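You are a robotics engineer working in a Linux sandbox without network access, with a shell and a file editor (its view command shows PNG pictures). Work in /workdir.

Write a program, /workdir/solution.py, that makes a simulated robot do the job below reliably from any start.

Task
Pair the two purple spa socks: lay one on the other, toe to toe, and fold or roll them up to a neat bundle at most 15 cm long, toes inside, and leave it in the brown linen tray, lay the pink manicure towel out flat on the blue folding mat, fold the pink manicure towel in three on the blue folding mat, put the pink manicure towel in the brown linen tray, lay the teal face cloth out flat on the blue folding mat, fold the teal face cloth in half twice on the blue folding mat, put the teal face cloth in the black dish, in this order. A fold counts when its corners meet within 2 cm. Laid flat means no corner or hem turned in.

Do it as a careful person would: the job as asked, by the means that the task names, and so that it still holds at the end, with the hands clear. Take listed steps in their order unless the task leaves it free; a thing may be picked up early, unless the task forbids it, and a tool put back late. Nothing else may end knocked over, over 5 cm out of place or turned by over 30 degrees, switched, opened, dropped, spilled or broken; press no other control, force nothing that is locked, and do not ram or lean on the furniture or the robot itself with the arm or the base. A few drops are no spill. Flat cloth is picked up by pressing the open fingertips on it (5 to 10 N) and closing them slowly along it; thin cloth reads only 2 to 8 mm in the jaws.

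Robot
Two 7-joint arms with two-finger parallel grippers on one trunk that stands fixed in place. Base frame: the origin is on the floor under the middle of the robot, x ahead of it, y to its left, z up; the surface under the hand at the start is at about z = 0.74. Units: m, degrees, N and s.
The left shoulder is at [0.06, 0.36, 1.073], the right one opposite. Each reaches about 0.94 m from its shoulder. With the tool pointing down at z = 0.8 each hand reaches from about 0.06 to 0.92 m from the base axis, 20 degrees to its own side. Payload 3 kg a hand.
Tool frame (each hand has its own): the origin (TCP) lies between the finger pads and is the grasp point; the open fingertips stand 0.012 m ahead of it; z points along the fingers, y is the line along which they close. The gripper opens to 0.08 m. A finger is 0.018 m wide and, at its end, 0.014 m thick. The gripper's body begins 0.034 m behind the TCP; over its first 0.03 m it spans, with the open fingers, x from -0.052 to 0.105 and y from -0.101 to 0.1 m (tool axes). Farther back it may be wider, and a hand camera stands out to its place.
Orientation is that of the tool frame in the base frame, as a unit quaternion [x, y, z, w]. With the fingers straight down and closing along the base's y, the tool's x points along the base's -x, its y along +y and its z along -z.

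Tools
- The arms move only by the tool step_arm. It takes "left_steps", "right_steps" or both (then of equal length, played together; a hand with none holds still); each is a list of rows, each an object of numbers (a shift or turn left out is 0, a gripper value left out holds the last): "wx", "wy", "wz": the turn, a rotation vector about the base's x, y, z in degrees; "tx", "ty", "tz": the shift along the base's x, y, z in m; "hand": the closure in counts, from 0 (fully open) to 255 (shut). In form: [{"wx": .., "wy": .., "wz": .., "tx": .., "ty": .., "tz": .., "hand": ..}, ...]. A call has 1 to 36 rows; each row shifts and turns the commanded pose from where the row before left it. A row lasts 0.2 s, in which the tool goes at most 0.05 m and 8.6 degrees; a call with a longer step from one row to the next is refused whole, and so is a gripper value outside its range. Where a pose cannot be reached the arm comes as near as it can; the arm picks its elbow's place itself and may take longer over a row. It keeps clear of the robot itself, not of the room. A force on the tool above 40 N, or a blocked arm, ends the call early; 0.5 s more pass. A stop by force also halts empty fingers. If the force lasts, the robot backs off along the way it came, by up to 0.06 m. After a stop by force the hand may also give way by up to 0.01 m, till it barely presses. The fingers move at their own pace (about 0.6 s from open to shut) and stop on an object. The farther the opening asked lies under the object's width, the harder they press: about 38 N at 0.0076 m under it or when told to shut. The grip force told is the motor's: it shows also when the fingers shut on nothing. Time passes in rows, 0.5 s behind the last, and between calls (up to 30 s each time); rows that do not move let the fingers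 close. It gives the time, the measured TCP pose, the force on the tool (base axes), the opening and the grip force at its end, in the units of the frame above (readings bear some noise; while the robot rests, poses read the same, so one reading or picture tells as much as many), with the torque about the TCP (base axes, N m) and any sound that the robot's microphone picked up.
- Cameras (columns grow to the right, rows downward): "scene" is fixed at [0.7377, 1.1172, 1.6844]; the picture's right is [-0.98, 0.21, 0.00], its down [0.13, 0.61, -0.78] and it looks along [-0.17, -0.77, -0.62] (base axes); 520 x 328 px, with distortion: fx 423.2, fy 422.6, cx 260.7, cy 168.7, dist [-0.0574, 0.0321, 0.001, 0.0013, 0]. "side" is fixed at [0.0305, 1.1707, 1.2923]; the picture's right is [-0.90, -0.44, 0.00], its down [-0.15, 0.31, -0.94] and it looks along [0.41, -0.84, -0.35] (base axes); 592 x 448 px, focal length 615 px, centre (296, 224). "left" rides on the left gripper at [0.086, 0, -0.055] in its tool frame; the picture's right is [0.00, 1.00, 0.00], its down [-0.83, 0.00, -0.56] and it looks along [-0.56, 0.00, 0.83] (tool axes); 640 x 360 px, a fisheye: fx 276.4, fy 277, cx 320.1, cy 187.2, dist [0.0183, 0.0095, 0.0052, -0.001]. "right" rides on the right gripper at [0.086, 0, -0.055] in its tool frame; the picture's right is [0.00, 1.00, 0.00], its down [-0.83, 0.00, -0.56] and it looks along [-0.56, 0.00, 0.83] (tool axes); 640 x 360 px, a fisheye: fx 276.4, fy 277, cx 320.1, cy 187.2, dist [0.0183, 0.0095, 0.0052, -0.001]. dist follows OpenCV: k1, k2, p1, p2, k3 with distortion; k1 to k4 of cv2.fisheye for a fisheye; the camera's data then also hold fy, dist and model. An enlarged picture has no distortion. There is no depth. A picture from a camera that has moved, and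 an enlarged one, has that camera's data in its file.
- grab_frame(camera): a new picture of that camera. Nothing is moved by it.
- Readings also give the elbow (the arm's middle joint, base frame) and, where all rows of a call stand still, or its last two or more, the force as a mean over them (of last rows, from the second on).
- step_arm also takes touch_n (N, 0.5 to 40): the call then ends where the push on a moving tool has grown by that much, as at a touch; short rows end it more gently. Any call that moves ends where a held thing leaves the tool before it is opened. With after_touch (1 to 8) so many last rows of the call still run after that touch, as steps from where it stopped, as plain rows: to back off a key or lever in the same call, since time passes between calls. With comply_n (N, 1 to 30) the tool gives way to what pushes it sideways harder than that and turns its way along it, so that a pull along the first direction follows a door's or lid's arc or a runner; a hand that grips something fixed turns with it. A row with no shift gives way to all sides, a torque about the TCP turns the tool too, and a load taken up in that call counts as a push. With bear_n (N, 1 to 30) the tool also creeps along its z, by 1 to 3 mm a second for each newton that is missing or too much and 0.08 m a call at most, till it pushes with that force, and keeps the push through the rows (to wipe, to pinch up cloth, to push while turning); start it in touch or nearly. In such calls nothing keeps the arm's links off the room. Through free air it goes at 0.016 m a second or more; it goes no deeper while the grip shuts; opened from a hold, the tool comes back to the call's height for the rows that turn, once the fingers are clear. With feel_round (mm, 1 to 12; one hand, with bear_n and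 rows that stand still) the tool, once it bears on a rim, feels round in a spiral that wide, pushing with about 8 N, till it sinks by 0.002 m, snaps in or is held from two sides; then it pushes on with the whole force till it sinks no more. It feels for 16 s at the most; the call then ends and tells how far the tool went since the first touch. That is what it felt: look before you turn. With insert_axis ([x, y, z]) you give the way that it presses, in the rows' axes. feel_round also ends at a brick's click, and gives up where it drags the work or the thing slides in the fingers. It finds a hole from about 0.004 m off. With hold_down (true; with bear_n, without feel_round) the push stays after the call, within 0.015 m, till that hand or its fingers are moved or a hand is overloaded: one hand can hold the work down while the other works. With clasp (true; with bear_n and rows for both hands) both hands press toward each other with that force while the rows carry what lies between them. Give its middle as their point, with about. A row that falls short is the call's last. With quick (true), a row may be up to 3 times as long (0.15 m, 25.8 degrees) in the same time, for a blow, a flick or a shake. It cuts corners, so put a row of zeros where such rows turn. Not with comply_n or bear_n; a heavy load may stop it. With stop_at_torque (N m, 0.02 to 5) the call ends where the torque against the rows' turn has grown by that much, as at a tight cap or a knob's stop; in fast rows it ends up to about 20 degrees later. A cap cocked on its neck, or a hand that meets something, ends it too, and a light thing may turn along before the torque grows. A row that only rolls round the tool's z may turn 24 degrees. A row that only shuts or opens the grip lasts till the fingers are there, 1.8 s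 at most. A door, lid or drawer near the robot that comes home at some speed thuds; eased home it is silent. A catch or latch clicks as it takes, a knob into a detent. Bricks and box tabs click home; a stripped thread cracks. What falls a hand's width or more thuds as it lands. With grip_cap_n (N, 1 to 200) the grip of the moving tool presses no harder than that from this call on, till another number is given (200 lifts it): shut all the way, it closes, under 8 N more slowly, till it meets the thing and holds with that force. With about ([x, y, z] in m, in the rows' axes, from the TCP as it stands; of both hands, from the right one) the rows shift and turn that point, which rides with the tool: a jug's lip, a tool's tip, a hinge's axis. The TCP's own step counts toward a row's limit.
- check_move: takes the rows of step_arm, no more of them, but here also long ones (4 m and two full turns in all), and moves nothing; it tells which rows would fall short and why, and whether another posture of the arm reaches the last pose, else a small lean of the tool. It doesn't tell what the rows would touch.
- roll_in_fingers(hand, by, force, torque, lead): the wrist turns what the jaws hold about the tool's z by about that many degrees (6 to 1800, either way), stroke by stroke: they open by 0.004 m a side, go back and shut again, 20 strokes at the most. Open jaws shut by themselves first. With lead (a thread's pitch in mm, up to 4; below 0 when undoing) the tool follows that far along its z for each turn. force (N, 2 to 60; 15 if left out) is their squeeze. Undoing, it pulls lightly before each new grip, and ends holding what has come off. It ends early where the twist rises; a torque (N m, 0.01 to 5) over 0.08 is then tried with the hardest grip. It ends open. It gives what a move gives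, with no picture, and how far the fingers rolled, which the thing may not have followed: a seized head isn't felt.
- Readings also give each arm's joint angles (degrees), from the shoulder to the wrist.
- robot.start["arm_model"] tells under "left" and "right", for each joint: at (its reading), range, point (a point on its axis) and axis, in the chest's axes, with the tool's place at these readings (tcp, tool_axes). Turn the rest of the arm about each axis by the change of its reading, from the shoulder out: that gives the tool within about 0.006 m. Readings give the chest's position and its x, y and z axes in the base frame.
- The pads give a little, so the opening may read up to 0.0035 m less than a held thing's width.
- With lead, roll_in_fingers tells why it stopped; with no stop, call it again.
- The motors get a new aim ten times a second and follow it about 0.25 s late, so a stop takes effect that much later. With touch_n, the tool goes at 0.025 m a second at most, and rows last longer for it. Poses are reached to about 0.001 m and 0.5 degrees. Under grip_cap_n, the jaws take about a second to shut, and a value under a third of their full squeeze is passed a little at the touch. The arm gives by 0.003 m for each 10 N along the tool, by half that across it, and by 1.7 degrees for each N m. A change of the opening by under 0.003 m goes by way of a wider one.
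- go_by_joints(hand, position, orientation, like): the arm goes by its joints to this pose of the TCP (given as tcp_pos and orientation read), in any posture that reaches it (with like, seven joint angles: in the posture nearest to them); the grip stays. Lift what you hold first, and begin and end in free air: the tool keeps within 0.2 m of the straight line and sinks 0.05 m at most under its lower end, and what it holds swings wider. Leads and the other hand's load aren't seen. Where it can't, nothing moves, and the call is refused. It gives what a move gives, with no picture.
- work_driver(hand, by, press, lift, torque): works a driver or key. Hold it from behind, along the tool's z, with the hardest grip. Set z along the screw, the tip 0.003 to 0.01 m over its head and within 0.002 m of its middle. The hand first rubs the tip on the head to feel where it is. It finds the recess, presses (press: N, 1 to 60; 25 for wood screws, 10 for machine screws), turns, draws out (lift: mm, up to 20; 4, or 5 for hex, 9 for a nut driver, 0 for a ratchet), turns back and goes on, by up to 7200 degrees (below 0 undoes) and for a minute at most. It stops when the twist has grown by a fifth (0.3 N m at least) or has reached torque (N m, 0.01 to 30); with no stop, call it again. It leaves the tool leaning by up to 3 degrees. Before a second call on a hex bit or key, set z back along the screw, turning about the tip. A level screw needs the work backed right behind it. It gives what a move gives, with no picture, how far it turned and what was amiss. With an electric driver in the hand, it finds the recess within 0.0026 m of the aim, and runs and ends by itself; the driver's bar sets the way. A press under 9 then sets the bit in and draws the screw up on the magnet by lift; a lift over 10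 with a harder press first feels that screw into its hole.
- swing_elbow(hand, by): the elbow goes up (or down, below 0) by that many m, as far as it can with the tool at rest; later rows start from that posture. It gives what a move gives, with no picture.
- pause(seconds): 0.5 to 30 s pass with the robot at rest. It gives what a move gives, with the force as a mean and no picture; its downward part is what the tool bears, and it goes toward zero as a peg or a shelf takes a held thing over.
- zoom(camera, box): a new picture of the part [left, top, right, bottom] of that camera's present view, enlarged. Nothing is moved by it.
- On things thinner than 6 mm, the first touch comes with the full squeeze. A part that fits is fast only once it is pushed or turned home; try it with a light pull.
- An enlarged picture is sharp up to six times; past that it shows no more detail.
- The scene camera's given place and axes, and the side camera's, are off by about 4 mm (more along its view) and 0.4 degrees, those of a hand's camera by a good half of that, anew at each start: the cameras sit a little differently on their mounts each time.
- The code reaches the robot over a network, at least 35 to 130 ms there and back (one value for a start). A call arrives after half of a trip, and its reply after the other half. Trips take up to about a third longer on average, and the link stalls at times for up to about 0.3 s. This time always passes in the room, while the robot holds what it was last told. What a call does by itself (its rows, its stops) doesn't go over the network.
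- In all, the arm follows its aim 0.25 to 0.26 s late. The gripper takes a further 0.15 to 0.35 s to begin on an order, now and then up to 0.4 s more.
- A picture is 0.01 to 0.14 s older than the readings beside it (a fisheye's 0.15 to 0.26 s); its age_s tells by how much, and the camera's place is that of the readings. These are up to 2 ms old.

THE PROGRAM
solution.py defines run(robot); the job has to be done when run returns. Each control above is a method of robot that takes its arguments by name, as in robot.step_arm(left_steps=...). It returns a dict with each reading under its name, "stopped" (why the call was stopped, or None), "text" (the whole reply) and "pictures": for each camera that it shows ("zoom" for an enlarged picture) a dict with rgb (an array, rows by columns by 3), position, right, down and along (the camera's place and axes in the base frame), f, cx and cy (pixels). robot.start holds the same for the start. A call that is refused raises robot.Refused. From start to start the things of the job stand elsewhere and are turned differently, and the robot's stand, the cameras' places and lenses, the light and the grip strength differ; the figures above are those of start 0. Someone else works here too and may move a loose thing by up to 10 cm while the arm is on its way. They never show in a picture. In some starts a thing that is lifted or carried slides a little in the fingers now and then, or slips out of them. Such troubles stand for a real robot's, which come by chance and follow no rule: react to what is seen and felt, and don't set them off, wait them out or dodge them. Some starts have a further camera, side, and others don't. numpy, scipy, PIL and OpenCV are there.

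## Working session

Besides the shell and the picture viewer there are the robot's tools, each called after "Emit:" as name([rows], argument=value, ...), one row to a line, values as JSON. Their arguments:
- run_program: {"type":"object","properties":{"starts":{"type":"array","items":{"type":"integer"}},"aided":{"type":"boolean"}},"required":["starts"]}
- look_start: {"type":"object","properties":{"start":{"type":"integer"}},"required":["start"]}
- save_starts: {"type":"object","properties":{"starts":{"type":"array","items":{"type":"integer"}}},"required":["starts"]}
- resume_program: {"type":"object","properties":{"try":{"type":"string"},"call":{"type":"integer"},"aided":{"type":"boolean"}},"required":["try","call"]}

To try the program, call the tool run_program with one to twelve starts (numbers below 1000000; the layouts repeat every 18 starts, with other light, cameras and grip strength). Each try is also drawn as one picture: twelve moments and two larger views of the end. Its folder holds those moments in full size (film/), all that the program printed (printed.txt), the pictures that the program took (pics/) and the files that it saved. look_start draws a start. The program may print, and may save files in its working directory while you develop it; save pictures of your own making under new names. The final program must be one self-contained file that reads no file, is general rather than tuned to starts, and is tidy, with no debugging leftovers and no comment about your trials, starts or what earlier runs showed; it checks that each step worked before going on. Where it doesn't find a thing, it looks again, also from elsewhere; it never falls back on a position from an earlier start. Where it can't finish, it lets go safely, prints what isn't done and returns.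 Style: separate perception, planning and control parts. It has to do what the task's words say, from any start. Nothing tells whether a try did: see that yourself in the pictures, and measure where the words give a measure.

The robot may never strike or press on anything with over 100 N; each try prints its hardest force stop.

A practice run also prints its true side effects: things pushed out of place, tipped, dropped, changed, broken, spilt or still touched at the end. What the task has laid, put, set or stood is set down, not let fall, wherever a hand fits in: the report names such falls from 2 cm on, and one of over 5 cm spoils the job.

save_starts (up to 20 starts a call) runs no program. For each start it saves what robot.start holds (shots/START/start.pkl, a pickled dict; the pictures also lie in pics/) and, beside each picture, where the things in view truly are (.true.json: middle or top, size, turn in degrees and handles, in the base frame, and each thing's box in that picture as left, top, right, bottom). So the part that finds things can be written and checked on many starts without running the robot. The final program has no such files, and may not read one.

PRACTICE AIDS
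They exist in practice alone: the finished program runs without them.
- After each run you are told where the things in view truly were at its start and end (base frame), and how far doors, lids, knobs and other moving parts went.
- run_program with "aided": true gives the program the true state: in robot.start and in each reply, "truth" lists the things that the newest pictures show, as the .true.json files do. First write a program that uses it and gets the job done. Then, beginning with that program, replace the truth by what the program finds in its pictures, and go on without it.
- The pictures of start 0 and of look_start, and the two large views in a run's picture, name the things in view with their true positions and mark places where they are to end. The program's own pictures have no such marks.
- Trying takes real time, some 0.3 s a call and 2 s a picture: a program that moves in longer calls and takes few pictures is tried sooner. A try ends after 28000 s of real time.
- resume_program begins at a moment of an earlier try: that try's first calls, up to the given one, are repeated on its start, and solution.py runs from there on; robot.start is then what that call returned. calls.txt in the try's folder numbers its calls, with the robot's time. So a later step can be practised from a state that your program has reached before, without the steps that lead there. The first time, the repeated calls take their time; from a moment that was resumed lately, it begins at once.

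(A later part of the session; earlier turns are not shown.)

```bash
cd /workdir; ls; ls dev; wc -l solution.py; cat dev/final.sh; cat dev/build.sh
```

```text
__pycache__
dev
dev_015
dev_017
dev_018
dev_019
dev_020
pics
runs
shots
solution.py
start0
v
base0.py
build.sh
cam.py
devlib.py
e1.py
e10.py
e2.py
e3.py
e4.py
e5.py
e6.py
e7.py
e8.py
e9.py
elook.py
final.sh
fuzz.py
lib.py
mock.py
mock2.py
mont.py
mont2.py
old_p1.py
old_p2.py
old_p3.py
old_p4.py
p0_head.py
p1_perception.py
p2_planning.py
p3_control.py
p4_job.py
r0.py
r12.py
r13.py
r14.py
r15.py
r16.py
r17.py
r18.py
r7.py
r8.py
r9.py
rows.py
t1.py
t10.py
t11.py
t12.py
t13.py
t14.py
t15.py
t16.py
t17.py
t18.py
t19.py
t2.py
t20.py
t21.py
t22.py
t23.py
t24.py
t25.py
t26.py
t27.py
t28.py
t29.py
t3.py
t30.py
t31.py
t32.py
t33.py
t34.py
t35.py
t36.py
t37.py
t38.py
t39.py
t4.py
t40.py
t41.py
t42.py
t43.py
t44.py
t45.py
t46.py
t47.py
t48.py
t49.py
t5.py
t50.py
t51.py
t52.py
t6.py
t7.py
t8.py
t9.py
ticket
vc.py
vflat.py
vg.py
2091 solution.py
#!/bin/bash
cd /workdir/dev; cat p0_head.py p1_perception.py p2_planning.py p3_control.py p4_job.py | grep -v '# DEV$' > ../solution.py
python3 -m py_compile ../solution.py && python3 - <<'PY'
import ast,builtins,re
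src=open('/workdir/solution.py').read(); t=ast.parse(src)
stores={n.id for n in ast.walk(t) if isinstance(n,ast.Name) and isinstance(n.ctx,ast.Store)}|{n.name for n in ast.walk(t) if isinstance(n,(ast.FunctionDef,ast.ClassDef,ast.ExceptHandler))}|{n.arg for n in ast.walk(t) if isinstance(n,ast.arg)}|{(a.asname or a.name) for n in ast.walk(t) if isinstance(n,(ast.Import,ast.ImportFrom)) for a in n.names}
loads={n.id for n in ast.walk(t) if isinstance(n,ast.Name) and isinstance(n.ctx,ast.Load)}; attrs={n.attr for n in ast.walk(t) if isinstance(n,ast.Attribute)}
print('undefined',loads-stores-set(dir(builtins))); print('unused',stores-loads-attrs-{None})
print('lines',src.count('\n'),'long',[(i+1,len(l)) for i,l in enumerate(src.split('\n')) if len(l)>125])
PY
date
#!/bin/bash
cd /workdir/dev; cat p0_head.py devlib.py p1_perception.py p2_planning.py p3_control.py $(ls p4_job.py 2>/dev/null) "$@" > ../solution.py; python3 -m py_compile ../solution.py && date
```

```bash
cd /workdir; sed -n 1,420p solution.py
```

```text
"""Pairs and bundles two socks, and flattens, folds and stows a towel and a face cloth.

The file has four parts: perception (pictures to shapes on the table), planning (shapes to
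grips and paths), control (grips and paths to robot calls) and the job that ties them together.
Lengths are in metres and angles in degrees, in the base frame.
"""
import time
from contextlib import suppress
from dataclasses import dataclass, replace
from functools import cached_property
from itertools import combinations

import cv2
import numpy as np
from scipy.spatial.transform import Rotation

cv2.setNumThreads(1)

HANDS = ("left", "right")
SIDE = {"left": 1.0, "right": -1.0}
OTHER = {"left": "right", "right": "left"}
SHOULDER = {"left": np.array([0.06, 0.36, 1.073]), "right": np.array([0.06, -0.36, 1.073])}
X, Y = np.array([1.0, 0.0]), np.array([0.0, 1.0])
TABLE_Z = 0.74
MAT_Z = 0.743
FINGERTIP = 0.012           # how far the fingertips stand ahead of the TCP
FINGER_THICKNESS = 0.014
FULL_OPENING = 0.08
CAMERA_IN_TOOL = np.array([0.086, 0.0, -0.055])
CAMERA_AXES_IN_TOOL = np.array([[0.0, 1.0, 0.0], [-0.8274, 0.0, -0.5617], [-0.5617, 0.0, 0.8274]])


def unit(v):
    v = np.asarray(v, float)
    return v / (np.linalg.norm(v) + 1e-12)


def dist(a, b):
    return float(np.linalg.norm(np.asarray(a, float) - np.asarray(b, float)))


def scatter(points):
    """The greatest distance between two of these points."""
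    points = np.asarray(points)
    return float(np.linalg.norm(points[:, None] - points[None], axis=2).max())


def heading(v):
    return float(np.degrees(np.arctan2(v[1], v[0])))


def direction(angle):
    return np.array([np.cos(np.radians(angle)), np.sin(np.radians(angle))])


def perp(v):
    return np.array([-v[1], v[0]])


def turned(v, angle):
    return v * np.cos(np.radians(angle)) + perp(v) * np.sin(np.radians(angle))


def cross(a, b):
    return a[..., 0] * b[..., 1] - a[..., 1] * b[..., 0]


def wrap(angle, middle=0.0, period=360.0):
    return (angle - middle + period / 2) % period - period / 2 + middle


def at(xy, z):
    return np.array([xy[0], xy[1], z], float)


# ======================================================================== perception

# Hue range, least saturation and least brightness of each coloured thing.
COLOURS = {
    "purple": (243, 305, 0.18, 0.10),
    "pink": (312, 372, 0.14, 0.20),
    "teal": (155, 196, 0.36, 0.08),
    "blue": (208, 236, 0.27, 0.12),
    "brown": (13, 33, 0.24, 0.12),
}


def project(picture, points):
    """Pixel columns and rows at which a picture shows base-frame points."""
    d = points - picture["position"]
    x, y, z = d @ picture["right"], d @ picture["down"], d @ picture["along"]
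    k = picture.get("dist")
    if picture.get("model") == "fisheye":
        r = np.hypot(x, y) + 1e-9
        t = np.arctan2(r, z)
        t2 = t * t
        scale = t * (1 + t2 * (k[0] + t2 * (k[1] + t2 * (k[2] + t2 * k[3])))) / r
        u, v = x * scale, y * scale
    else:
        z = np.maximum(z, 1e-3)
        u, v = x / z, y / z
        if k is not None:
            r2 = u * u + v * v
            scale = 1 + r2 * (k[0] + r2 * (k[1] + r2 * k[4]))
            u, v = (u * scale + 2 * k[2] * u * v + k[3] * (r2 + 2 * u * u),
                    v * scale + k[2] * (r2 + 2 * v * v) + 2 * k[3] * u * v)
    return u * picture["f"] + picture["cx"], v * picture.get("fy", picture["f"]) + picture["cy"]


def clear_of_fingers(picture, points, wide_open):
    """Which points a hand's round lens shows above the fingers, and between them if they are wide open."""
    d = points - picture["position"]
    x, y, z = d @ picture["right"], d @ picture["down"], d @ picture["along"]
    return (z > 0.52 * np.hypot(x, y)) & ((y < 0.24 * z) | (wide_open & (np.abs(x) < 0.3 * z) & (y < 0.6 * z)))


class Grid:
    """A map of part of the table: rows run along x and columns along y."""

    def __init__(self, middle, half, cell):
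        self.cell = cell
        self.origin = np.asarray(middle, float)[:2] - half
        self.shape = tuple(int(n) for n in np.round(2 * np.ones(2) * half / cell))

    def points(self, z):
        rows, cols = np.indices(self.shape, dtype=np.float32)
        return np.dstack([self.origin[0] + rows * self.cell, self.origin[1] + cols * self.cell, z + 0 * rows])

    def to_world(self, col_row):
        return np.asarray(col_row, float)[..., ::-1] * self.cell + self.origin

    def to_cell(self, xy):
        return ((np.asarray(xy, float) - self.origin) / self.cell)[..., ::-1]

    def sample(self, layer, xy):
        cells = np.round(self.to_cell(xy)).astype(int)
        return layer[np.clip(cells[..., 1], 0, self.shape[0] - 1), np.clip(cells[..., 0], 0, self.shape[1] - 1)]

    def mark(self, xy):
        """A mask of the cells in which these points lie."""
        cols, rows = np.round(self.to_cell(xy)).astype(int).T
        inside = (rows >= 0) & (rows < self.shape[0]) & (cols >= 0) & (cols < self.shape[1])
        mask = np.zeros(self.shape, np.uint8)
        mask[rows[inside], cols[inside]] = 1
        return mask


def rectify(picture, grid, z, wide_open=True):
    """The picture laid onto the grid at height z, and the cells that it shows."""
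    points = grid.points(z)
    u, v = project(picture, points)
    rows, cols = picture["rgb"].shape[:2]
    seen = (u >= 0) & (u <= cols - 1) & (v >= 0) & (v <= rows - 1) & clear_of_fingers(picture, points, wide_open)
    rgb = cv2.remap(picture["rgb"], u.astype(np.float32), v.astype(np.float32), cv2.INTER_LINEAR)
    return rgb, seen


def colour_mask(rgb, colour, darkest=0.55):
    hue, sat, val = cv2.split(cv2.cvtColor(cv2.GaussianBlur(rgb, (3, 3), 0).astype(np.float32) / 255,
                                           cv2.COLOR_RGB2HSV))
    if colour == "black":
        surround = cv2.morphologyEx(cv2.blur(val, (5, 5)), cv2.MORPH_CLOSE, np.ones((91, 91), np.uint8))
        return (val < darkest * surround) & (sat * val < 0.075)
    low, high, least_sat, least_val = COLOURS[colour]
    mask = ((hue - low) % 360 <= high - low) & (sat >= least_sat) & (val >= least_val)
    if colour == "pink":    # in glare it is nearly white
        mask |= ((hue - 285) % 360 <= 77) & (sat >= 0.035) & (val >= 0.8)
    return mask


def disc(radius):
    return cv2.getStructuringElement(cv2.MORPH_ELLIPSE, (2 * radius + 1, 2 * radius + 1))


def blobs(mask, grid, least_area):
    """Filled connected parts of a mask, the largest first."""
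    mask = cv2.morphologyEx(mask.astype(np.uint8), cv2.MORPH_OPEN, disc(1))
    mask = cv2.morphologyEx(mask, cv2.MORPH_CLOSE, disc(1))
    contours = cv2.findContours(mask, cv2.RETR_EXTERNAL, cv2.CHAIN_APPROX_NONE)[0]
    shapes = [Shape(grid, c) for c in contours if cv2.contourArea(c) * grid.cell ** 2 >= least_area]
    return sorted(shapes, key=lambda shape: -shape.area)


class Shape:
    """The outline of a thing seen from above, with its tightest rectangle."""

    def __init__(self, grid, contour):
        self.grid, self.contour = grid, contour
        self.mask = cv2.drawContours(np.zeros(grid.shape, np.uint8), [contour], -1, 1, -1)
        moments = cv2.moments(contour)
        self.area = moments["m00"] * grid.cell ** 2
        self.middle = grid.to_world([moments["m10"] / moments["m00"], moments["m01"] / moments["m00"]])
        outline = grid.to_world(contour[:, 0])
        if cross(outline, np.roll(outline, -1, 0)).sum() < 0:
            outline = outline[::-1]
        self.outline = resample(outline, 0.001)
        self.box = grid.to_world(cv2.boxPoints(cv2.minAreaRect(contour)))
        a, b = self.box[1] - self.box[0], self.box[2] - self.box[1]
        a, b = sorted((a, b), key=lambda side: -np.linalg.norm(side))
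        self.length, self.width, self.axis = np.linalg.norm(a) + grid.cell, np.linalg.norm(b) + grid.cell, unit(a)
        self.centre = self.box.mean(0)

    @property
    def points(self):
        return self.grid.to_world(np.argwhere(self.mask)[:, ::-1])

    @property
    def core(self):
        """The points that lie well inside the outline."""
        depth = cv2.distanceTransform(self.mask, cv2.DIST_L2, 3)
        return self.grid.to_world(np.argwhere(depth > 0.6 * depth.max())[:, ::-1])

    @property
    def hull(self):
        return Shape(self.grid, cv2.convexHull(self.contour))

    def side_towards(self, way):
        """The outward direction of the rectangle's side that faces that way, and its distance from the centre."""
        sides = [(sign * axis, size / 2) for axis, size in ((self.axis, self.length), (perp(self.axis), self.width))
                 for sign in (1, -1)]
        return max(sides, key=lambda side: side[0] @ way)

    def clearance(self, points):
        """How far inside the rectangle each of these points lies; below 0 it is outside."""
        offsets = np.abs((points - self.centre) @ np.c_[self.axis, perp(self.axis)])
        return (np.array([self.length, self.width]) / 2 - offsets).min(-1)

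    def contains(self, cloth):
        """Whether a cloth lies inside the rectangle, but for a tip at most."""
        return np.mean(self.clearance(cloth.surface[:, :2]) > 0) > 0.98


def resample(loop, step):
    """A closed line smoothed a little and cut into equal steps."""
    loop = sum(np.roll(loop, k, 0) for k in (-1, 0, 1)) / 3
    loop = np.vstack([loop, loop[:1]])
    run = np.r_[0, np.cumsum(np.linalg.norm(np.diff(loop, axis=0), axis=1))]
    s = np.arange(0, run[-1], step)
    return np.c_[np.interp(s, run, loop[:, 0]), np.interp(s, run, loop[:, 1])]


@dataclass(frozen=True)
class Thing:
    """A thing of the job. One that keeps its form has its outline at z; sizes are as it lies flat."""
    name: str
    colour: str
    length: float
    width: float
    z: float = MAT_Z + 0.004
    rigid: bool = False

    @property
    def area(self):
        return self.length * self.width

    @property
    def diagonal(self):
        return float(np.hypot(self.length, self.width))


MAT = Thing("blue folding mat", "blue", 0.48, 0.34, MAT_Z, True)
TRAY = Thing("brown linen tray", "brown", 0.32, 0.29, TABLE_Z + 0.03, True)
DISH = Thing("black dish", "black", 0.20, 0.20, TABLE_Z + 0.025, True)
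SOCKS = Thing("purple spa socks", "purple", 0.38, 0.08, TABLE_Z + 0.003)
TOWEL = Thing("pink manicure towel", "pink", 0.38, 0.26)
FACE_CLOTH = Thing("teal face cloth", "teal", 0.26, 0.26)
THINGS = (MAT, TRAY, DISH, SOCKS, TOWEL, FACE_CLOTH)
TABLE_MAP = Grid((0.63, 0.0), np.array([0.45, 0.81]), 0.003)
TABLE_HALF_WIDTH = 0.66
WALL_BEHIND_MAT = 0.52      # from the middle of the mat


def is_whole(shape, seen):
    """Whether a shape keeps off the edge of what the picture shows."""
    return not (shape.mask > cv2.erode(seen.astype(np.uint8), disc(2), borderValue=0)).any()


def on_table(grid, mat):
    """The cells of a grid that lie on the table with the mat."""
    if mat is None:
        return np.ones(grid.shape, bool)
    offsets = grid.points(0)[..., :2] - mat.centre
    return (offsets[..., 0] > -mat.width / 2 - 0.022) & (np.abs(offsets[..., 1]) < TABLE_HALF_WIDTH)


def find_thing(picture, thing, mat):
    """The shapes of a thing in a wide picture, the likeliest first."""
    rgb, seen = rectify(picture, TABLE_MAP, thing.z)
    allowed = seen & on_table(TABLE_MAP, None if thing is MAT else mat)
    if not thing.rigid:
        return blobs(colour_mask(rgb, thing.colour) & allowed, TABLE_MAP, 0.003)
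    found = []
    for darkest in (0.45, 0.55, 0.66) if thing.colour == "black" else (None,):
        for rough in blobs(colour_mask(rgb, thing.colour, darkest) & allowed, TABLE_MAP, 0.012):
            solid = blobs(cv2.morphologyEx(rough.mask, cv2.MORPH_OPEN, disc(6)), TABLE_MAP, 0.02)
            for shape, penalty in [(shape, 0.0) for shape in solid] + [(rough.hull, 0.02)]:
                misfit = max(abs(shape.length / thing.length - 1), abs(shape.width / thing.width - 1)) + penalty
                if misfit < 0.2 and shape.area > 0.6 * shape.length * shape.width and is_whole(shape, seen):
                    found.append((misfit, shape))
    return [shape for _, shape in sorted(found, key=lambda pair: pair[0])]


def displacement(picture, thing, points, mat):
    """How far a thing has moved from the points that it took up, by a picture that shows part of it."""
    grid, most = Grid(points.mean(0), 0.36, 0.003), 37
    rgb, seen = rectify(picture, grid, thing.z, wide_open=False)
    seen &= on_table(grid, mat)
    for other in THINGS:
        if other is not thing and not other.rigid:
            seen &= ~colour_mask(rgb, other.colour)
    if not seen.any():
        return np.zeros(2)
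    rgb[~seen] = np.percentile(rgb[seen], 90)
    found = colour_mask(rgb, thing.colour) & seen
    eye = picture["position"]
    shown = eye[:2] + (points[:, :2] - eye[:2]) * (eye[2] - thing.z) / np.maximum(eye[2] - points[:, 2:], 0.02)
    expected = cv2.morphologyEx(grid.mark(shown), cv2.MORPH_CLOSE, disc(3))
    evidence = np.pad(np.where(found, 1, -1) * seen, most).astype(np.float32)
    misfits = (found.sum() - cv2.matchTemplate(evidence, expected.astype(np.float32), cv2.TM_CCORR)) * grid.cell ** 2
    shifts = (np.moveaxis(np.indices(misfits.shape), 0, -1) - most) * grid.cell
    best = np.unravel_index((misfits + 0.02 * np.linalg.norm(shifts, axis=2)).argmin(), misfits.shape)
    is_sure = np.linalg.norm(shifts[best]) > 0.027 and misfits[most, most] > 2 * misfits[best] + 0.002
    return shifts[best] if is_sure else np.zeros(2)


def camera_offset(pictures, grid):
    """By how much a hand's camera stands lower than it is said to, told by the ends of the mat
    as seen from two places."""
    middles = []
    for picture in pictures:
        rgb = rectify(picture, grid, MAT_Z)[0].astype(float)
        third = len(rgb) // 3
        slope = np.diff((rgb[third:-third, :, 2] - rgb[third:-third, :, 0]).mean(0))
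        across = (np.arange(len(slope)) - len(slope) / 2) * grid.cell
        ends = [np.where(np.abs(across + sign * MAT.length / 2) < 0.02, sign * slope, 0) for sign in (1, -1)]
        if min(end.max() for end in ends) < 3:
            return 0.0
        middles.append(np.mean([np.average(across, weights=np.maximum(end - 0.3 * end.max(), 0)) for end in ends]))
    first, second = (picture["position"] for picture in pictures)
    if abs(first[1] - second[1]) < 0.05:
        return 0.0
    parallax = (middles[1] - middles[0]) / (first[1] - second[1])
    return float(np.clip(parallax * (first[2] - MAT_Z), -0.015, 0.015))


def is_washed_out(picture, mat):
    """Whether a picture is so bright that the cloth on the mat shows as plain white."""
    grid = Grid(mat.centre, np.array([MAT.width, MAT.length]) / 2 - 0.01, 0.003)
    rgb, seen = rectify(picture, grid, MAT_Z)
    return np.count_nonzero(seen & (rgb.min(2) > 245)) * grid.cell ** 2 > 0.01


def grain(rgb, mask):
    """The fine pattern of the cloth inside the mask, free of its outline and of the lighting."""
    weight = cv2.erode(mask.astype(np.uint8), disc(1)).astype(np.float32)
    light = np.log(rgb.astype(np.float32).sum(2) + 30)
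    fine, coarse = (cv2.GaussianBlur(light * weight, (0, 0), s) / (cv2.GaussianBlur(weight, (0, 0), s) + 1e-4)
                    for s in (0.7, 3.0))
    return np.tanh((fine - coarse) / 0.04) * weight


class Cloth:
    """A cloth seen from two places: its outline, and how high its top lies at each point."""

    def __init__(self, shape, rgb, eye, z, heights, whole):
        self.shape, self.rgb, self.eye, self.z, self.heights, self.whole = shape, rgb, eye, z, heights, whole

    def height_near(self, xy, radius=0.008):
        col, row = np.round(self.shape.grid.to_cell(xy)).astype(int)
        n = int(radius / self.shape.grid.cell)
        patch = self.heights[max(row - n, 0):row + n + 1, max(col - n, 0):col + n + 1]
        return float(np.nanmedian(patch)) if np.isfinite(patch).any() else self.z

    def true_place(self, xy, z):
        """Where a point of the map really is if it lies at height z."""
        return self.eye[:2] + (xy - self.eye[:2]) * (self.eye[2] - z) / (self.eye[2] - self.z)

    def level(self, percent):
        """The height under which that share of the cloth's top lies."""
        known = self.heights[np.isfinite(self.heights)]
        return float(np.percentile(known, percent)) if known.size else self.z

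    @property
    def ridge(self):
        return self.level(97) - self.level(25)

    @property
    def is_measured(self):
        """Whether the two views agreed on most of the cloth."""
        return np.isfinite(self.heights).sum() > 0.5 * self.shape.mask.sum()

    @cached_property
    def outline(self):
        """The four sides that follow the cloth best. A side that faces the camera shows its lowest layer,
        any other its highest."""
        outline = fit_outline(self.shape)
        sharp = [corner.on_map for corner in find_corners(self) if corner.likeness > 0.4]
        corners = np.array([next((point for point in sharp if dist(point, corner) < 0.012), corner)
                            for corner in outline.corners])
        top = self.true_place(corners, max(self.level(30) - 0.003, self.z))
        inward = np.array([perp(unit(side)) for side in np.roll(corners, -1, 0) - corners])
        for normals in (inward, np.roll(inward, 1, 0)):
            top += normals * np.maximum(((corners - top) * normals).sum(1, keepdims=True), 0)
        return Outline(top, outline.stray)

    def spread_at(self, corner, outward, top_corner):
        """How far the layers lie apart at a corner that faces outward. Which layer juts out does not show,
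        so each tip is taken to lie at the height that brings it nearest to the corner of the top layer."""
        near = self.shape.outline[np.argsort(np.linalg.norm(self.shape.outline - corner, axis=1))[:90]]
        heights, tips = np.linspace(self.z, max(self.z, self.level(30) - 0.004), 10), [top_corner]
        for angle in (-25, 0, 25):
            tip = near[np.argmax(near @ turned(outward, angle))]
            tips.append(min((self.true_place(tip, z) for z in heights), key=lambda place: dist(place, top_corner)))
        return scatter(tips)

    @property
    def surface(self):
        """The points of the cloth's top, in space."""
        heights = np.nan_to_num(self.heights, nan=self.level(50)).astype(np.float32)
        heights = cv2.medianBlur(heights, 5)[self.shape.mask > 0][:, None]
```

```bash
cd /workdir/dev; ./build.sh r0.py; (NOADJ=1 timeout 100 python3 mock.py 72 019_start72 2>&1 | cut -c1-200 | head -70); ./final.sh
```

```text
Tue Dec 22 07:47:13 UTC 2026
Done: pair the two purple spa socks
  the socks are 12.6 cm long
Done: fold the socks up to a bundle
  the socks are 11.6 cm long
  the socks are 11.7 cm long
Done: leave the bundle in the brown linen tray
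Done: lay the pink manicure towel out flat
  the corners lie 1.5 cm apart
Done: fold the pink manicure towel
To be done again: lay the pink manicure towel out flat
Done: lay the pink manicure towel out flat
To be done again: lay the pink manicure towel out flat
Stopped: the pink manicure towel would not lie flat
Not done: lay the pink manicure towel out flat; fold the pink manicure towel; put the pink manicure towel in the brown linen tray; lay the teal face cloth out flat; fold the teal face cloth; put the t
[4|1s] offset right 0.0 [ 0.4785 -0.033 ] 0.477 0.336
[9|1s] offset left 0.0 [ 0.4785 -0.033 ] 0.477 0.336
[12|1s]   < _start72/d002_purple.pkl
[12|2s] socks [(0.0291, 0.7476), (0.029, 0.7478)] 2
[20|2s] pinch {'left': (0.7615, 0.009, 30, 7.0)}
[34|2s]   < _start72/d003_purple.pkl
[34|2s] socks [(0.0409, 0.7518)] 0
[34|2s] loose 0.0102825
[41|2s] pinch {'left': (0.7615, 0.009, 30, 7.0)}
[55|2s]   < _start72/d004_purple.pkl
[55|3s] socks [(0.0296, 0.7547)] 1
[55|3s] loose None
[63|3s] pinch {'left': (0.765, 0.009, 30, 7.0)}
[73|3s]   < _start72/d005_purple.pkl
[73|3s] half 0.2228978992585777 0.09821943783777314
[81|3s] pinch {'left': (0.773, 0.009, 30, 7.0)}
[90|3s]   < _start72/d006_purple.pkl
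[90|4s] bundle 1 0.12581239307441866 0.11063697392095691 0.788809297323227 0.7975121823698282
[90|4s] clearance -0.7146355743339047
[98|4s] pinch {'left': (0.7847, 0.009, 30, 9.0)}
[101|4s] pic 1 carried
[102|4s] down 0 [0.3935 0.2655]
[110|4s]   < _start72/d008_purple.pkl
[110|5s] bundle 1 0.11576884618841504 0.10131894473201229 0.7983483952581882 0.8041213929247112
[110|5s] clearance -0.38070461473846384
[118|5s] pinch {'right': (0.7847, 0.009, 30, 9.0)}
[123|5s] pic 2 carried
[125|5s] down 0 [ 0.3969 -0.4821]
[133|5s]   < _start72/d011_purple.pkl
[133|6s] bundle 1 0.11699999999999999 0.09200000000000003 0.802083924677223 0.8147285114079714
[133|6s] clearance 0.0442973954342266
[136|6s]   < 19_start72/d015_pink.pkl
[136|7s] flat? 0.249 [0.171 0.22  0.171 0.22 ] stray 1.0000 ridge 0.0325 base 0.7734 [88, 11, 17, 44, 22, 32, 7, 0]
[136|7s] trail out left [0.743  0.1432] 7.0 118 [ 0.4895 -0.1715]
[145|7s] pinch {'left': (0.8195, 0.009, 30, 7.0)}
[161|7s]   < 19_start72/d016_pink.pkl
[161|8s] flat? 0.383 [0.214 0.069 0.23  0.363] stray 0.0339 ridge 0.0237 base 0.7616 [0, 93, 19, 7, 0]
[169|8s] pinch {'left': (0.7753, 0.009, 30, 7.0), 'right': (0.7701, 0.009, 30, 7.0)}
[174|8s] laying 0.363 -90 [1. 0.]
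[188|8s]   < 19_start72/d017_pink.pkl
[188|9s] flat? 0.554 [0.206 0.209 0.19  0.415] stray 0.0272 ridge 0.0194 base 0.7521 [0, 0, 96, 96]
[197|9s] pinch {'left': (0.7779, 0.009, 30, 7.0), 'right': (0.7686, 0.009, 30, 7.0)}
[206|9s] laying 0.366 -126 [-1. -0.]
[220|9s]   < 19_start72/d018_pink.pkl
[220|10s] flat? 0.596 [0.383 0.212 0.368 0.096] stray 0.0227 ridge 0.0591 base 0.7564 [0, 52, 30, 70, 23]
[227|10s] pinch {'left': (0.7739, 0.009, 30, 7.0), 'right': (0.7775, 0.009, 30, 7.0)}
[230|10s] laying 0.362 -90 [-1. -0.]
[244|10s]   < 19_start72/d019_pink.pkl
[244|10s] flat? 0.968 [0.379 0.254 0.375 0.249] stray 0.0094 ridge 0.0053 base 0.7497 [76, 94, 96, 39]
[244|10s] off place [ 0.003  -0.0063] 0.019500000000462037
[254|11s] pinch {'left': (0.7645, 0.009, 30, 7.0), 'right': (0.7645, 0.009, 30, 7.0)}
[267|11s]   < 19_start72/d020_pink.pkl
[275|11s] pinch {'left': (0.7645, 0.009, 30, 7.0), 'right': (0.7645, 0.009, 30, 7.0)}
[288|11s]   < 19_start72/d021_pink.pkl
[297|12s] pinch {'left': (0.7645, 0.009, 30, 7.0), 'right': (0.7645, 0.009, 30, 7.0)}
[309|12s]   < 19_start72/d022_pink.pkl
undefined set()
unused {'_'}
lines 2091 long []
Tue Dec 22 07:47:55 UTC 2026
```

```bash
cd /workdir; sed -n 1,420p dev/p4_job.py
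```

```text
# ======================================================================== the job

LONGEST_BUNDLE = 0.148
CORNERS_MEET = 0.019
PATIENCE = 9000             # seconds after which the job is given up


class Task:
    """What the parts of the job share: the arms, the eyes and getting hold of cloth."""

    def __init__(self, arms, eyes, thing, steps):
        self.arms, self.eyes, self.thing = arms, eyes, thing
        self.steps, self.steps_done = steps, 0
        self.chance = np.random.default_rng(0)
        self.cloths = []
        self.found_moved = False
        self.deadline = time.monotonic() + PATIENCE

    def reach(self, count):
        """Note and tell that so many steps are done, which may be fewer than before."""
        if count > self.steps_done:
            print("Done:", self.steps[count - 1])
        elif count < self.steps_done:
            print("To be done again:", self.steps[count])
        self.steps_done = count

    def watch(self):
        if time.monotonic() > self.deadline:
            raise Unfinished("the job takes too long")
        self.cloths = self.eyes.watch(self.thing)
        return self.cloths[0]

    def is_safe(self, grips, poses):
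        """Whether the hands reach these grips and keep off the wall and the containers' rims there."""
        return (all(can_reach(hand, pose) and clears_wall(pose, self.eyes.mat) for hand, pose in poses.items())
                and all(grip.clears(container) for grip in grips.values() for container in self.eyes.containers))

    def choose(self, grips, onward=lambda hand, grip, pose: []):
        """The grips and poses, by hand, with which the arms get to one or two grips and on from there, or None."""
        for shared, poses in pair_options(*grips) if len(grips) == 2 else single_options(*grips):
            paths = self.arms.route(hover(poses))
            for hand, pose in poses.items():
                paths[hand] += [pose, pinched(shared, poses)[hand]] + onward(hand, shared[hand], pose)
            if self.is_safe(shared, poses) and self.arms.can_follow(paths):
                return shared, poses
        note("no option", [grip.point for grip in grips])  # DEV
        return None

    def approach(self, grips, poses):
        """Bring the open fingers down to these grips, unless the cloth was moved meanwhile."""
        if not self.is_safe(grips, poses):
            note("unsafe", {h: (p.as_vector(), stretch(h, p), list(map(grips[h].clears, self.eyes.containers))) for h, p in poses.items()})  # DEV
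            return False
        if not self.arms.travel(hover(poses), opening={hand: grip.opening for hand, grip in grips.items()}, settle=1):
            return False
        points = np.vstack([cloth.surface for cloth in self.cloths])
        shift = self.eyes.shift_of(next(iter(poses)), self.thing, points)
        self.found_moved = shift.any() and not self.found_moved
        if self.found_moved:
            self.eyes.expect(self.thing, points[:, :2] + shift, 0.07)
        return not self.found_moved and self.arms.move(poses)

    def take(self, grips, poses, thinnest=0.0):
        """Pinch at these grips; True if every hand has hold of at least that much cloth."""
        if not self.approach(grips, poses):
            return False
        if self.arms.pinch(grips) and all(self.arms.opening(hand) > thinnest for hand in grips):
            return True
        self.arms.let_go(list(grips), max(grip.opening for grip in grips.values()))
        return False

    def take_one(self, hand, grip, turn, thinnest=0.0):
        """Pinch with one hand, which is to turn by that much afterwards."""
        return self.take({hand: grip}, {hand: grip.pose_for(hand, turn)}, thinnest)

    def trail_out(self, options, hang):
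        """Lift the cloth till it hangs that far, and lay it down trailing behind the hand. The first safe one of
        the options is used: a hand, its grip, by how much it turns, where it ends and the way it moves there."""
        for hand, grip, turn, end, way in options:
            if not self.is_safe({hand: grip}, {hand: grip.pose_for(hand, turn)}):
                note("skip", hand, grip.point)  # DEV
                continue
            note("trail out", hand, grip.point, grip.force, round(turn), end)  # DEV
            if self.take_one(hand, grip, turn):
                start = self.arms.pose(hand)
                path = [start.at_height(1.02)] + [Pose(stop, start.yaw + turn) for stop in trail(end, way, hang, MAT_Z)]
                path = [within_reach(hand, pose) for pose in path]
                self.eyes.expect(self.thing, self.eyes.mat.box, 0.03)
                if self.arms.carry({hand: path[:2]}, 0.24, settle=3) and self.arms.carry({hand: path[2:]}, 0.2):
                    self.arms.slip_off([hand], way)
            return

    def rub(self, pulls, turn, force):
        """Press the fingertips on the cloth at some grips and draw each along by its pull; False if out of reach."""
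        def drawn(_, grip, pose):
            return [replace(pose.shifted(at(pulls[grip], 0)), yaw=pose.yaw + turn)]

        choice = self.choose(list(pulls), drawn)
        if choice:
            grips = choice[0]
            if self.approach(*choice) and self.arms.press(grips, force):
                note("rub", {h: (self.arms.position(h), self.arms.push(h), pulls[g]) for h, g in grips.items()}, round(turn, 1))  # DEV
                self.arms.move({hand: drawn(hand, grip, self.arms.pose(hand)) for hand, grip in grips.items()},
                               0.04, settle=1, bear_n=force)
                note("rubbed", {h: (self.arms.position(h), self.arms.state[h + "_wrist_force"]) for h in grips})  # DEV
            self.arms.lift(grips)
        return bool(choice)

    def container_shift(self, hand, container, shape):
        """How far the container under a hand has been moved since it was seen."""
        return self.eyes.shift_of(hand, container, np.c_[shape.points, np.full(len(shape.points), container.z)])


class SockTask(Task):
    """Pairs the socks where they lie, folds them up and puts the bundle in the tray."""

    def __init__(self, arms, eyes):
        super().__init__(arms, eyes, SOCKS, ("pair the two purple spa socks", "fold the socks up to a bundle",
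                                             "leave the bundle in the brown linen tray"))

    def perform(self):
        for _ in range(3):
            self.reach(0)
            pair = self.pair_up()
            self.reach(1)
            if self.fold_toes_in(pair) and self.fold_up(pair.leg):
                self.reach(2)
                if self.stow(-pair.leg):
                    self.reach(3)
                    return
            self.eyes.locate(SOCKS)
        raise Unfinished("the socks did not stay in a bundle")

    def pair_up(self):
        """Move one sock onto the other, first its cuff and then its toe; returns the lower sock."""
        base, moves = None, 0
        for _ in range(24):
            tag("pairing")  # DEV
            self.watch()
            shapes = [cloth.shape for cloth in self.cloths]
            socks = [sock for sock in map(fit_sock, shapes) if sock and lies_handy(sock, self.eyes.mat)]
            note("socks", [(round(c.shape.area, 4), round(c.level(50), 4)) for c in self.cloths], len(socks))  # DEV
            if len(socks) == 2 and socks[0].lies_like(socks[1]) and moves < 4:
                top, base = sorted(socks, key=lambda sock: sock.heel @ socks[0].heel_side)
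                self.move_end(top.cuff, top.leg, top.toe, base.cuff, base.leg, base, 0.045)
                moves += 1
                continue
            if base is None or not covers(shapes, base):
                base, moves = (socks[0] if socks else None), 0
            loose = part_beside(shapes, base) if base else None
            note("loose", loose and loose.area)  # DEV
            if base and len(shapes) == 1:
                if loose is None or loose.area < 0.08 * base.shape.area:
                    return base
                toe, foot = loose_end(loose, base.cuff)
                cuffs_meet = abs(dist(toe, base.cuff) - dist(base.toe, base.cuff)) < 0.06
                if 0 < moves < 6 and cuffs_meet and dist(toe, base.toe) > 0.05:
                    foot = foot if foot @ base.foot > 0.5 else base.foot
                    self.move_end(toe, foot, base.cuff, base.toe, base.foot, base, 0.052)
                    moves += 1
                    continue
            self.lay_out(loose or shapes[-1], base)
            moves = 0
        raise Unfinished("the socks could not be laid on one another")

    def move_end(self, tip, outward, anchor, goal, goal_outward, base, opening):
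        """Lay one end of the upper sock on that of the lower one."""
        hand = "left"
        grip, turn = Grip.at_edge(tip, outward, TABLE_Z + LAYER, opening), turn_between(outward, goal_outward)
        if self.take_one(hand, grip, turn):
            start = self.arms.pose(hand)
            place = goal - goal_outward * (dist(tip, grip.point) - 0.008)
            end = Pose(at(place, TABLE_Z + FINGERTIP + 0.011), start.yaw + turn)
            if self.arms.carry({hand: sock_swing(hand, start, end, anchor, base.heel_side)}, 0.16):
                self.arms.smooth_off([hand], goal_outward, opening + 0.005)

    def lay_out(self, shape, base):
        """Pick a sock up and lay it stretched out beside the other one, turned over if it bends the other way."""
        sock, other = fit_sock(shape), (base.shape if base else self.cloths[0].shape).middle
        cloth = min(self.cloths, key=lambda cloth: np.linalg.norm(cloth.shape.points - shape.core[0], axis=1).min())

        def option(grip):
            hand = sock_hand(grip.point, self.eyes.mat)
            end, way = sock_lane(hand, self.eyes.mat, other)
            facing = sock.bend * base.bend if sock and base else np.copysign(1.0, grip.outward @ way)
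            return hand, grip, turn_between(grip.outward, way * facing), end, way

        self.trail_out(map(option, sock_grips(cloth, shape, other, self.chance)), 0.35)
        self.eyes.expect(SOCKS, [self.eyes.mat.centre + [0.1, 0.25]])
        self.eyes.locate(SOCKS)

    def fold_over(self, grip, target, way, top, thinnest):
        """Pinch one end of the pair and fold it over to a target, where that end points that way."""
        hand, turn = sock_hand(grip.point, self.eyes.mat), turn_between(grip.outward, -way)
        if self.take_one(hand, grip, turn, thinnest):
            start = self.arms.pose(hand)
            end = Pose(at(target, top + FINGERTIP + 0.004), start.yaw + turn)
            if self.arms.carry({hand: fold_arc(hand, start, end)}, 0.14):
                self.arms.sweep_off([hand], way)

    def fold_toes_in(self, pair):
        """Fold both feet over the heels onto the legs."""
        for _ in range(4):
            grip = Grip.at_edge(pair.toe, pair.foot, TABLE_Z + 2 * LAYER, 0.062, 6.0)
            self.fold_over(grip, pair.heel + pair.leg * (dist(grip.point, pair.heel) - 0.03), pair.leg, TABLE_Z + 0.01, 0.0)
            tag("half")  # DEV
            shape = self.watch().shape
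            note("half", shape.length, shape.width)  # DEV
            if self.is_within(0.26, 0.14):
                return True
            pair = fit_sock(shape)
            if pair is None or len(self.cloths) > 1:
                break
        return False

    def fold_up(self, leg):
        """Fold the heels that way over onto the cuffs, which covers the toes."""
        for thinnest in (0.0062, 0.0062, 0.0, 0.0):
            cloth = self.cloths[0]
            heel, cuff = ends_along(cloth, leg)
            grip, target = Grip.at_edge(heel, -leg, TABLE_Z + 0.015, 0.065, 6.0), cuff - leg * 0.035
            self.fold_over(grip, target, leg, max(cloth.height_near(target), TABLE_Z + 0.012) + 0.012, thinnest)
            tag("bundle")  # DEV
            self.watch()
            if self.is_within(0.19, 0.19):
                break
        return self.is_bundle()

    def is_within(self, length, width):
        """Whether the socks lie in one piece of that size at most."""
        return len(self.cloths) == 1 and self.cloths[0].shape.length <= length and self.cloths[0].shape.width <= width

    def is_bundle(self):
        cloth = self.cloths[0]; note("bundle", len(self.cloths), cloth.shape.length, cloth.shape.width, cloth.level(50), cloth.level(95))  # DEV
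        print("  the socks are %.1f cm long" % (100 * self.cloths[0].shape.length))
        return self.is_within(LONGEST_BUNDLE, LONGEST_BUNDLE)

    def stow(self, spine):
        """Carry the bundle, whose last fold faces the way spine, into the tray. If that fold opens, make it again."""
        for _ in range(7):
            tray = self.eyes.locate(TRAY)
            note("clearance", tray.clearance(self.cloths[0].surface[:, :2]).min())  # DEV
            if tray.contains(self.cloths[0]):
                return True
            spine = turned(spine, self.carry_bundle(tray, spine))
            _D["spine"] = spine; tag("moved")  # DEV
            self.watch()
            if not (self.is_bundle() or (self.is_within(0.24, 0.14) and self.fold_up(-spine))):
                break
        return False

    def carry_bundle(self, tray, spine):
        """Bring the bundle to the tray, or nearer to it if no hand reaches both; returns by how much it was turned."""
        arms, cloth, way = self.arms, self.cloths[0], tray.side_towards(-Y)[0]
        grip = bundle_grip(cloth, spine)
        hand, goal, to_tray = bundle_route(grip, tray, self.eyes.mat)
        turn = turn_between(spine, way)
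        if not self.take_one(hand, grip, turn, 0.0075):
            return 0.0
        start = arms.pose(hand).at_height(TABLE_Z + (0.14 if to_tray else 0.11))
        place, yaw = goal + turned(start.xy - cloth.shape.centre, turn), start.yaw + turn
        above = bundle_landing(place, way, yaw)[0].at_height(start.position[2])
        self.eyes.expect(SOCKS, [place, start.xy], 0.13)
        if arms.carry({hand: [within_reach(hand, start.towards(above, share)) for share in (0, 0.5, 1)]}, 0.16, settle=1):
            spy("scene", arms.position(hand) - [0, 0, 0.04], 0.13, "carried")  # DEV
            if to_tray:
                place = place + self.container_shift(hand, TRAY, tray)
            self.eyes.expect(SOCKS, [place], 0.13)
            if arms.carry({hand: [within_reach(hand, pose, 8.0) for pose in bundle_landing(place, way, yaw)]}, 0.08):
                note("down", arms.push(hand), goal)  # DEV
                arms.slip_off([hand], way, 0.023, FULL_OPENING, 0.004)
        return turn

    def still_holds(self):
        self.watch()
        return self.is_bundle() and self.eyes.locate(TRAY).contains(self.cloths[0])


class LinenTask(Task):
    """Lays a cloth out flat on the mat, folds it and tows it into a container."""

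    def __init__(self, arms, eyes, thing, folds, tow):
        super().__init__(arms, eyes, thing, ("lay the %s out flat" % thing.name, "fold the " + thing.name,
                                             "put the %s in the %s" % (thing.name, tow.container.name)))
        self.folds, self.tow = folds, tow
        self.weave = None
        self.spreads_in_a_row = None

    def perform(self):
        for _ in range(9):
            self.reach(0)
            self.weave = Weave(self.lay_flat())
            self.reach(1)
            if all(self.fold(fold) for fold in self.folds) and self.corners_meet(0.0):
                self.reach(2)
                if self.stow():
                    self.reach(3)
                    return
        raise Unfinished("the %s did not stay folded" % self.thing.name)

    def lay_flat(self):
        """Work on the cloth till it lies flat and square on the mat, and return it as it is seen then."""
        linen, mat = self.thing, self.eyes.mat
        place, laid_way, shares = place_on_mat(mat, linen), None, []
        self.spreads_in_a_row = 1
        for _ in range(40):
            cloth = self.watch()
            outline = cloth.outline
            shares.append(cloth.shape.area / linen.area)
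            if is_flat(cloth, linen) and lies_square(cloth.shape, linen, mat):
                off = place - outline.middle
                note("off place", off, mat.clearance(outline.corners).min())  # DEV
                if mat.clearance(outline.corners).min() > 0.002:
                    return cloth
                way = mat.side_towards(off - 0.6 * mat.axis * (off @ mat.axis))[0]
                if self.stroke(outline, way, off @ way):
                    continue
            elif laid_way is not None and shares[-1] > 0.86 and outline.stray < 0.03 and cloth.ridge < 0.0125:
                way, laid_way = -laid_way, None
                if self.stroke(outline, way, 0.035):
                    continue
            is_stuck = len(shares) > 2 and shares[-1] < 0.8 and shares[-1] < min(shares[-3:-1]) + 0.04
            laid_way = self.open_up(cloth, place, is_stuck and self.spreads_in_a_row > 1)
        raise Unfinished("the %s would not lie flat" % linen.name)

    def stroke(self, outline, way, by):
        """Press on the hem that faces that way and draw it outward, which smooths the cloth and moves it."""
        tag("stroked")  # DEV
        self.eyes.expect(self.thing, np.vstack([outline.corners, outline.corners + way * by]))
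        return self.rub(hem_pulls(outline, way, by), 0.0, 3.0)

    def open_up(self, cloth, place, afresh):
        """Spread the cloth by a hem if one shows, or else unfurl it; returns the way it was spread."""
        corners, share = find_corners(cloth), cloth.shape.area / self.thing.area
        folded = share < 0.55 and cloth.outline.stray < 0.012
        least = 0.5 if share < 0.48 and self.spreads_in_a_row else 0.04
        hems = [] if afresh or folded else [hem for hem in rate_hems(cloth.shape, corners, self.thing) if hem[0] > least]
        for _, a, b in sorted(hems, key=lambda hem: -hem[0] * self.chance.uniform(0.8, 1.2))[:3]:
            choice = self.choose(hem_grips(cloth, a, b))
            if choice:
                tag("spread")  # DEV
                self.spreads_in_a_row += 1
                return self.spread(*choice, place) if self.take(*choice) else None
        tag("unfurled")  # DEV
        by_its_top = folded or self.chance.random() < 0.25 * afresh
        if by_its_top: tag("plucked")  # DEV
        self.unfurl(unfurling_grips(cloth, [] if by_its_top else corners, self.chance), place)
        self.spreads_in_a_row = 0
        return None

    def unfurl(self, grips, place):
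        """Lift the cloth by one of these grips so that it falls open, and trail it across the mat."""
        hang = self.thing.diagonal - 0.06

        def option(grip):
            hand = "left" if grip.point[1] > (-0.2 if grip.point[0] < 0.6 else -0.1) else "right"
            way = -SIDE[hand] * Y
            turn = np.clip(turn_between(grip.outward, way) + self.chance.uniform(-30, 30), -140, 140)
            return hand, grip, turn, place + way * min(hang / 2 - 0.02, 0.16), way

        self.trail_out(map(option, grips), hang)

    def spread(self, grips, poses, place):
        """Lift the hem that both hands hold, stretch it and lay the cloth down behind it."""
        arms, yaw = self.arms, poses["left"].yaw
        side = np.sign(perp(direction(yaw)) @ grips["left"].outward)
        middle = at(0.15 * (poses["left"].xy + poses["right"].xy) + 0.7 * (place + X * 0.04), 0.94)
        yaw += np.clip(-90 - yaw, -30, 30)
        self.eyes.expect(self.thing, self.eyes.mat.box, 0.03)
        raised = [hover({hand: arms.pose(hand) for hand in HANDS}), hand_pair(middle, arms.span() - 0.004, yaw)]
        if not arms.carry(by_hand(raised), 0.24):
            return None
        arms.pull_taut(self.thing.length - 0.005)
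        options = list(laying_options(self.thing, place, middle, yaw, arms.span(), side, grips["left"].opening))
        feasible = (option for option in options if arms.can_follow(by_hand(option[1] + option[2])))
        way, swing, laying = next(feasible, options[-1])
        note("laying", round(arms.span(), 3), round(yaw), way.round())  # DEV
        if not (arms.carry(by_hand(swing), 0.24, settle=1) and arms.carry(by_hand(laying), 0.16)):
            return None
        arms.slip_off(HANDS, way)
        return way

    def fold(self, fold):
        """Make one fold; True if its corners meet."""
        for _ in range(4):
            before = self.cloths[0].outline
            self.turn_flap(before, fold)
            tag("fold")  # DEV
            after = self.watch().outline
            if after.stray > before.stray + 0.012 or abs(after.sides.sum() - before.sides.sum()) > 0.04:
                return self.adjust_flap(before, fold)
        return False

    def turn_flap(self, outline, fold):
        moves = fold.moves(outline)

        def arc(hand, grip, start):
            lean = outward_lean(start.yaw, dist(*moves.values())) if len(moves) == 2 else 0.0
            return fold_arc(hand, start, Pose(at(moves[grip], MAT_Z + fold.top + FINGERTIP), start.yaw, lean))

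        choice = self.choose(list(moves), arc)
        if choice and self.take(*choice, thinnest=0.0032 * fold.layers):
            grips = choice[0]
            if self.arms.carry({hand: arc(hand, grip, self.arms.pose(hand)) for hand, grip in grips.items()}, 0.12):
                self.arms.sweep_off(list(grips), -next(iter(moves)).outward)

    def adjust_flap(self, before, fold):
        """Draw a flap that has just been laid to where it belongs; True if its corners meet then."""
        goals = fold.goals(before)
        for nudges_left in (3, 2, 1, 0):
            cloth = self.cloths[0]
            misfit = fold.misfit(before, cloth.outline)
            ends = self.weave.flap_ends(cloth, fold.way, 1 / fold.layers, goals)
            note("FLAP", self.folds.index(fold), None if ends is None else (fold.errors(ends, goals, cloth.outline) * 1000).round().tolist(), "gap %.4f" % (-1 if ends is None else fold.gap(fold.errors(ends, goals, cloth.outline))), "misfit %.4f" % misfit, (Outline(cloth.outline.facing(fold.way), 0).sides - fold.sides_after(before)).round(4), "stray %.4f top %.4f %.4f" % (cloth.outline.stray, cloth.level(50), cloth.level(97)), None if ends is None else ((ends - goals) @ -fold.way * 1000).round())  # DEV
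            if ends is None:    # the hem may be turned in: smooth it out
                ends = goals + fold.way * 0.02
            errors = fold.errors(ends, goals, cloth.outline)
            mendable = fold.mendable(errors)
            is_worth_it = (np.linalg.norm(mendable, axis=1).max() > 0.007 * fold.layers
                           and fold.gap(errors - mendable) < CORNERS_MEET)
```

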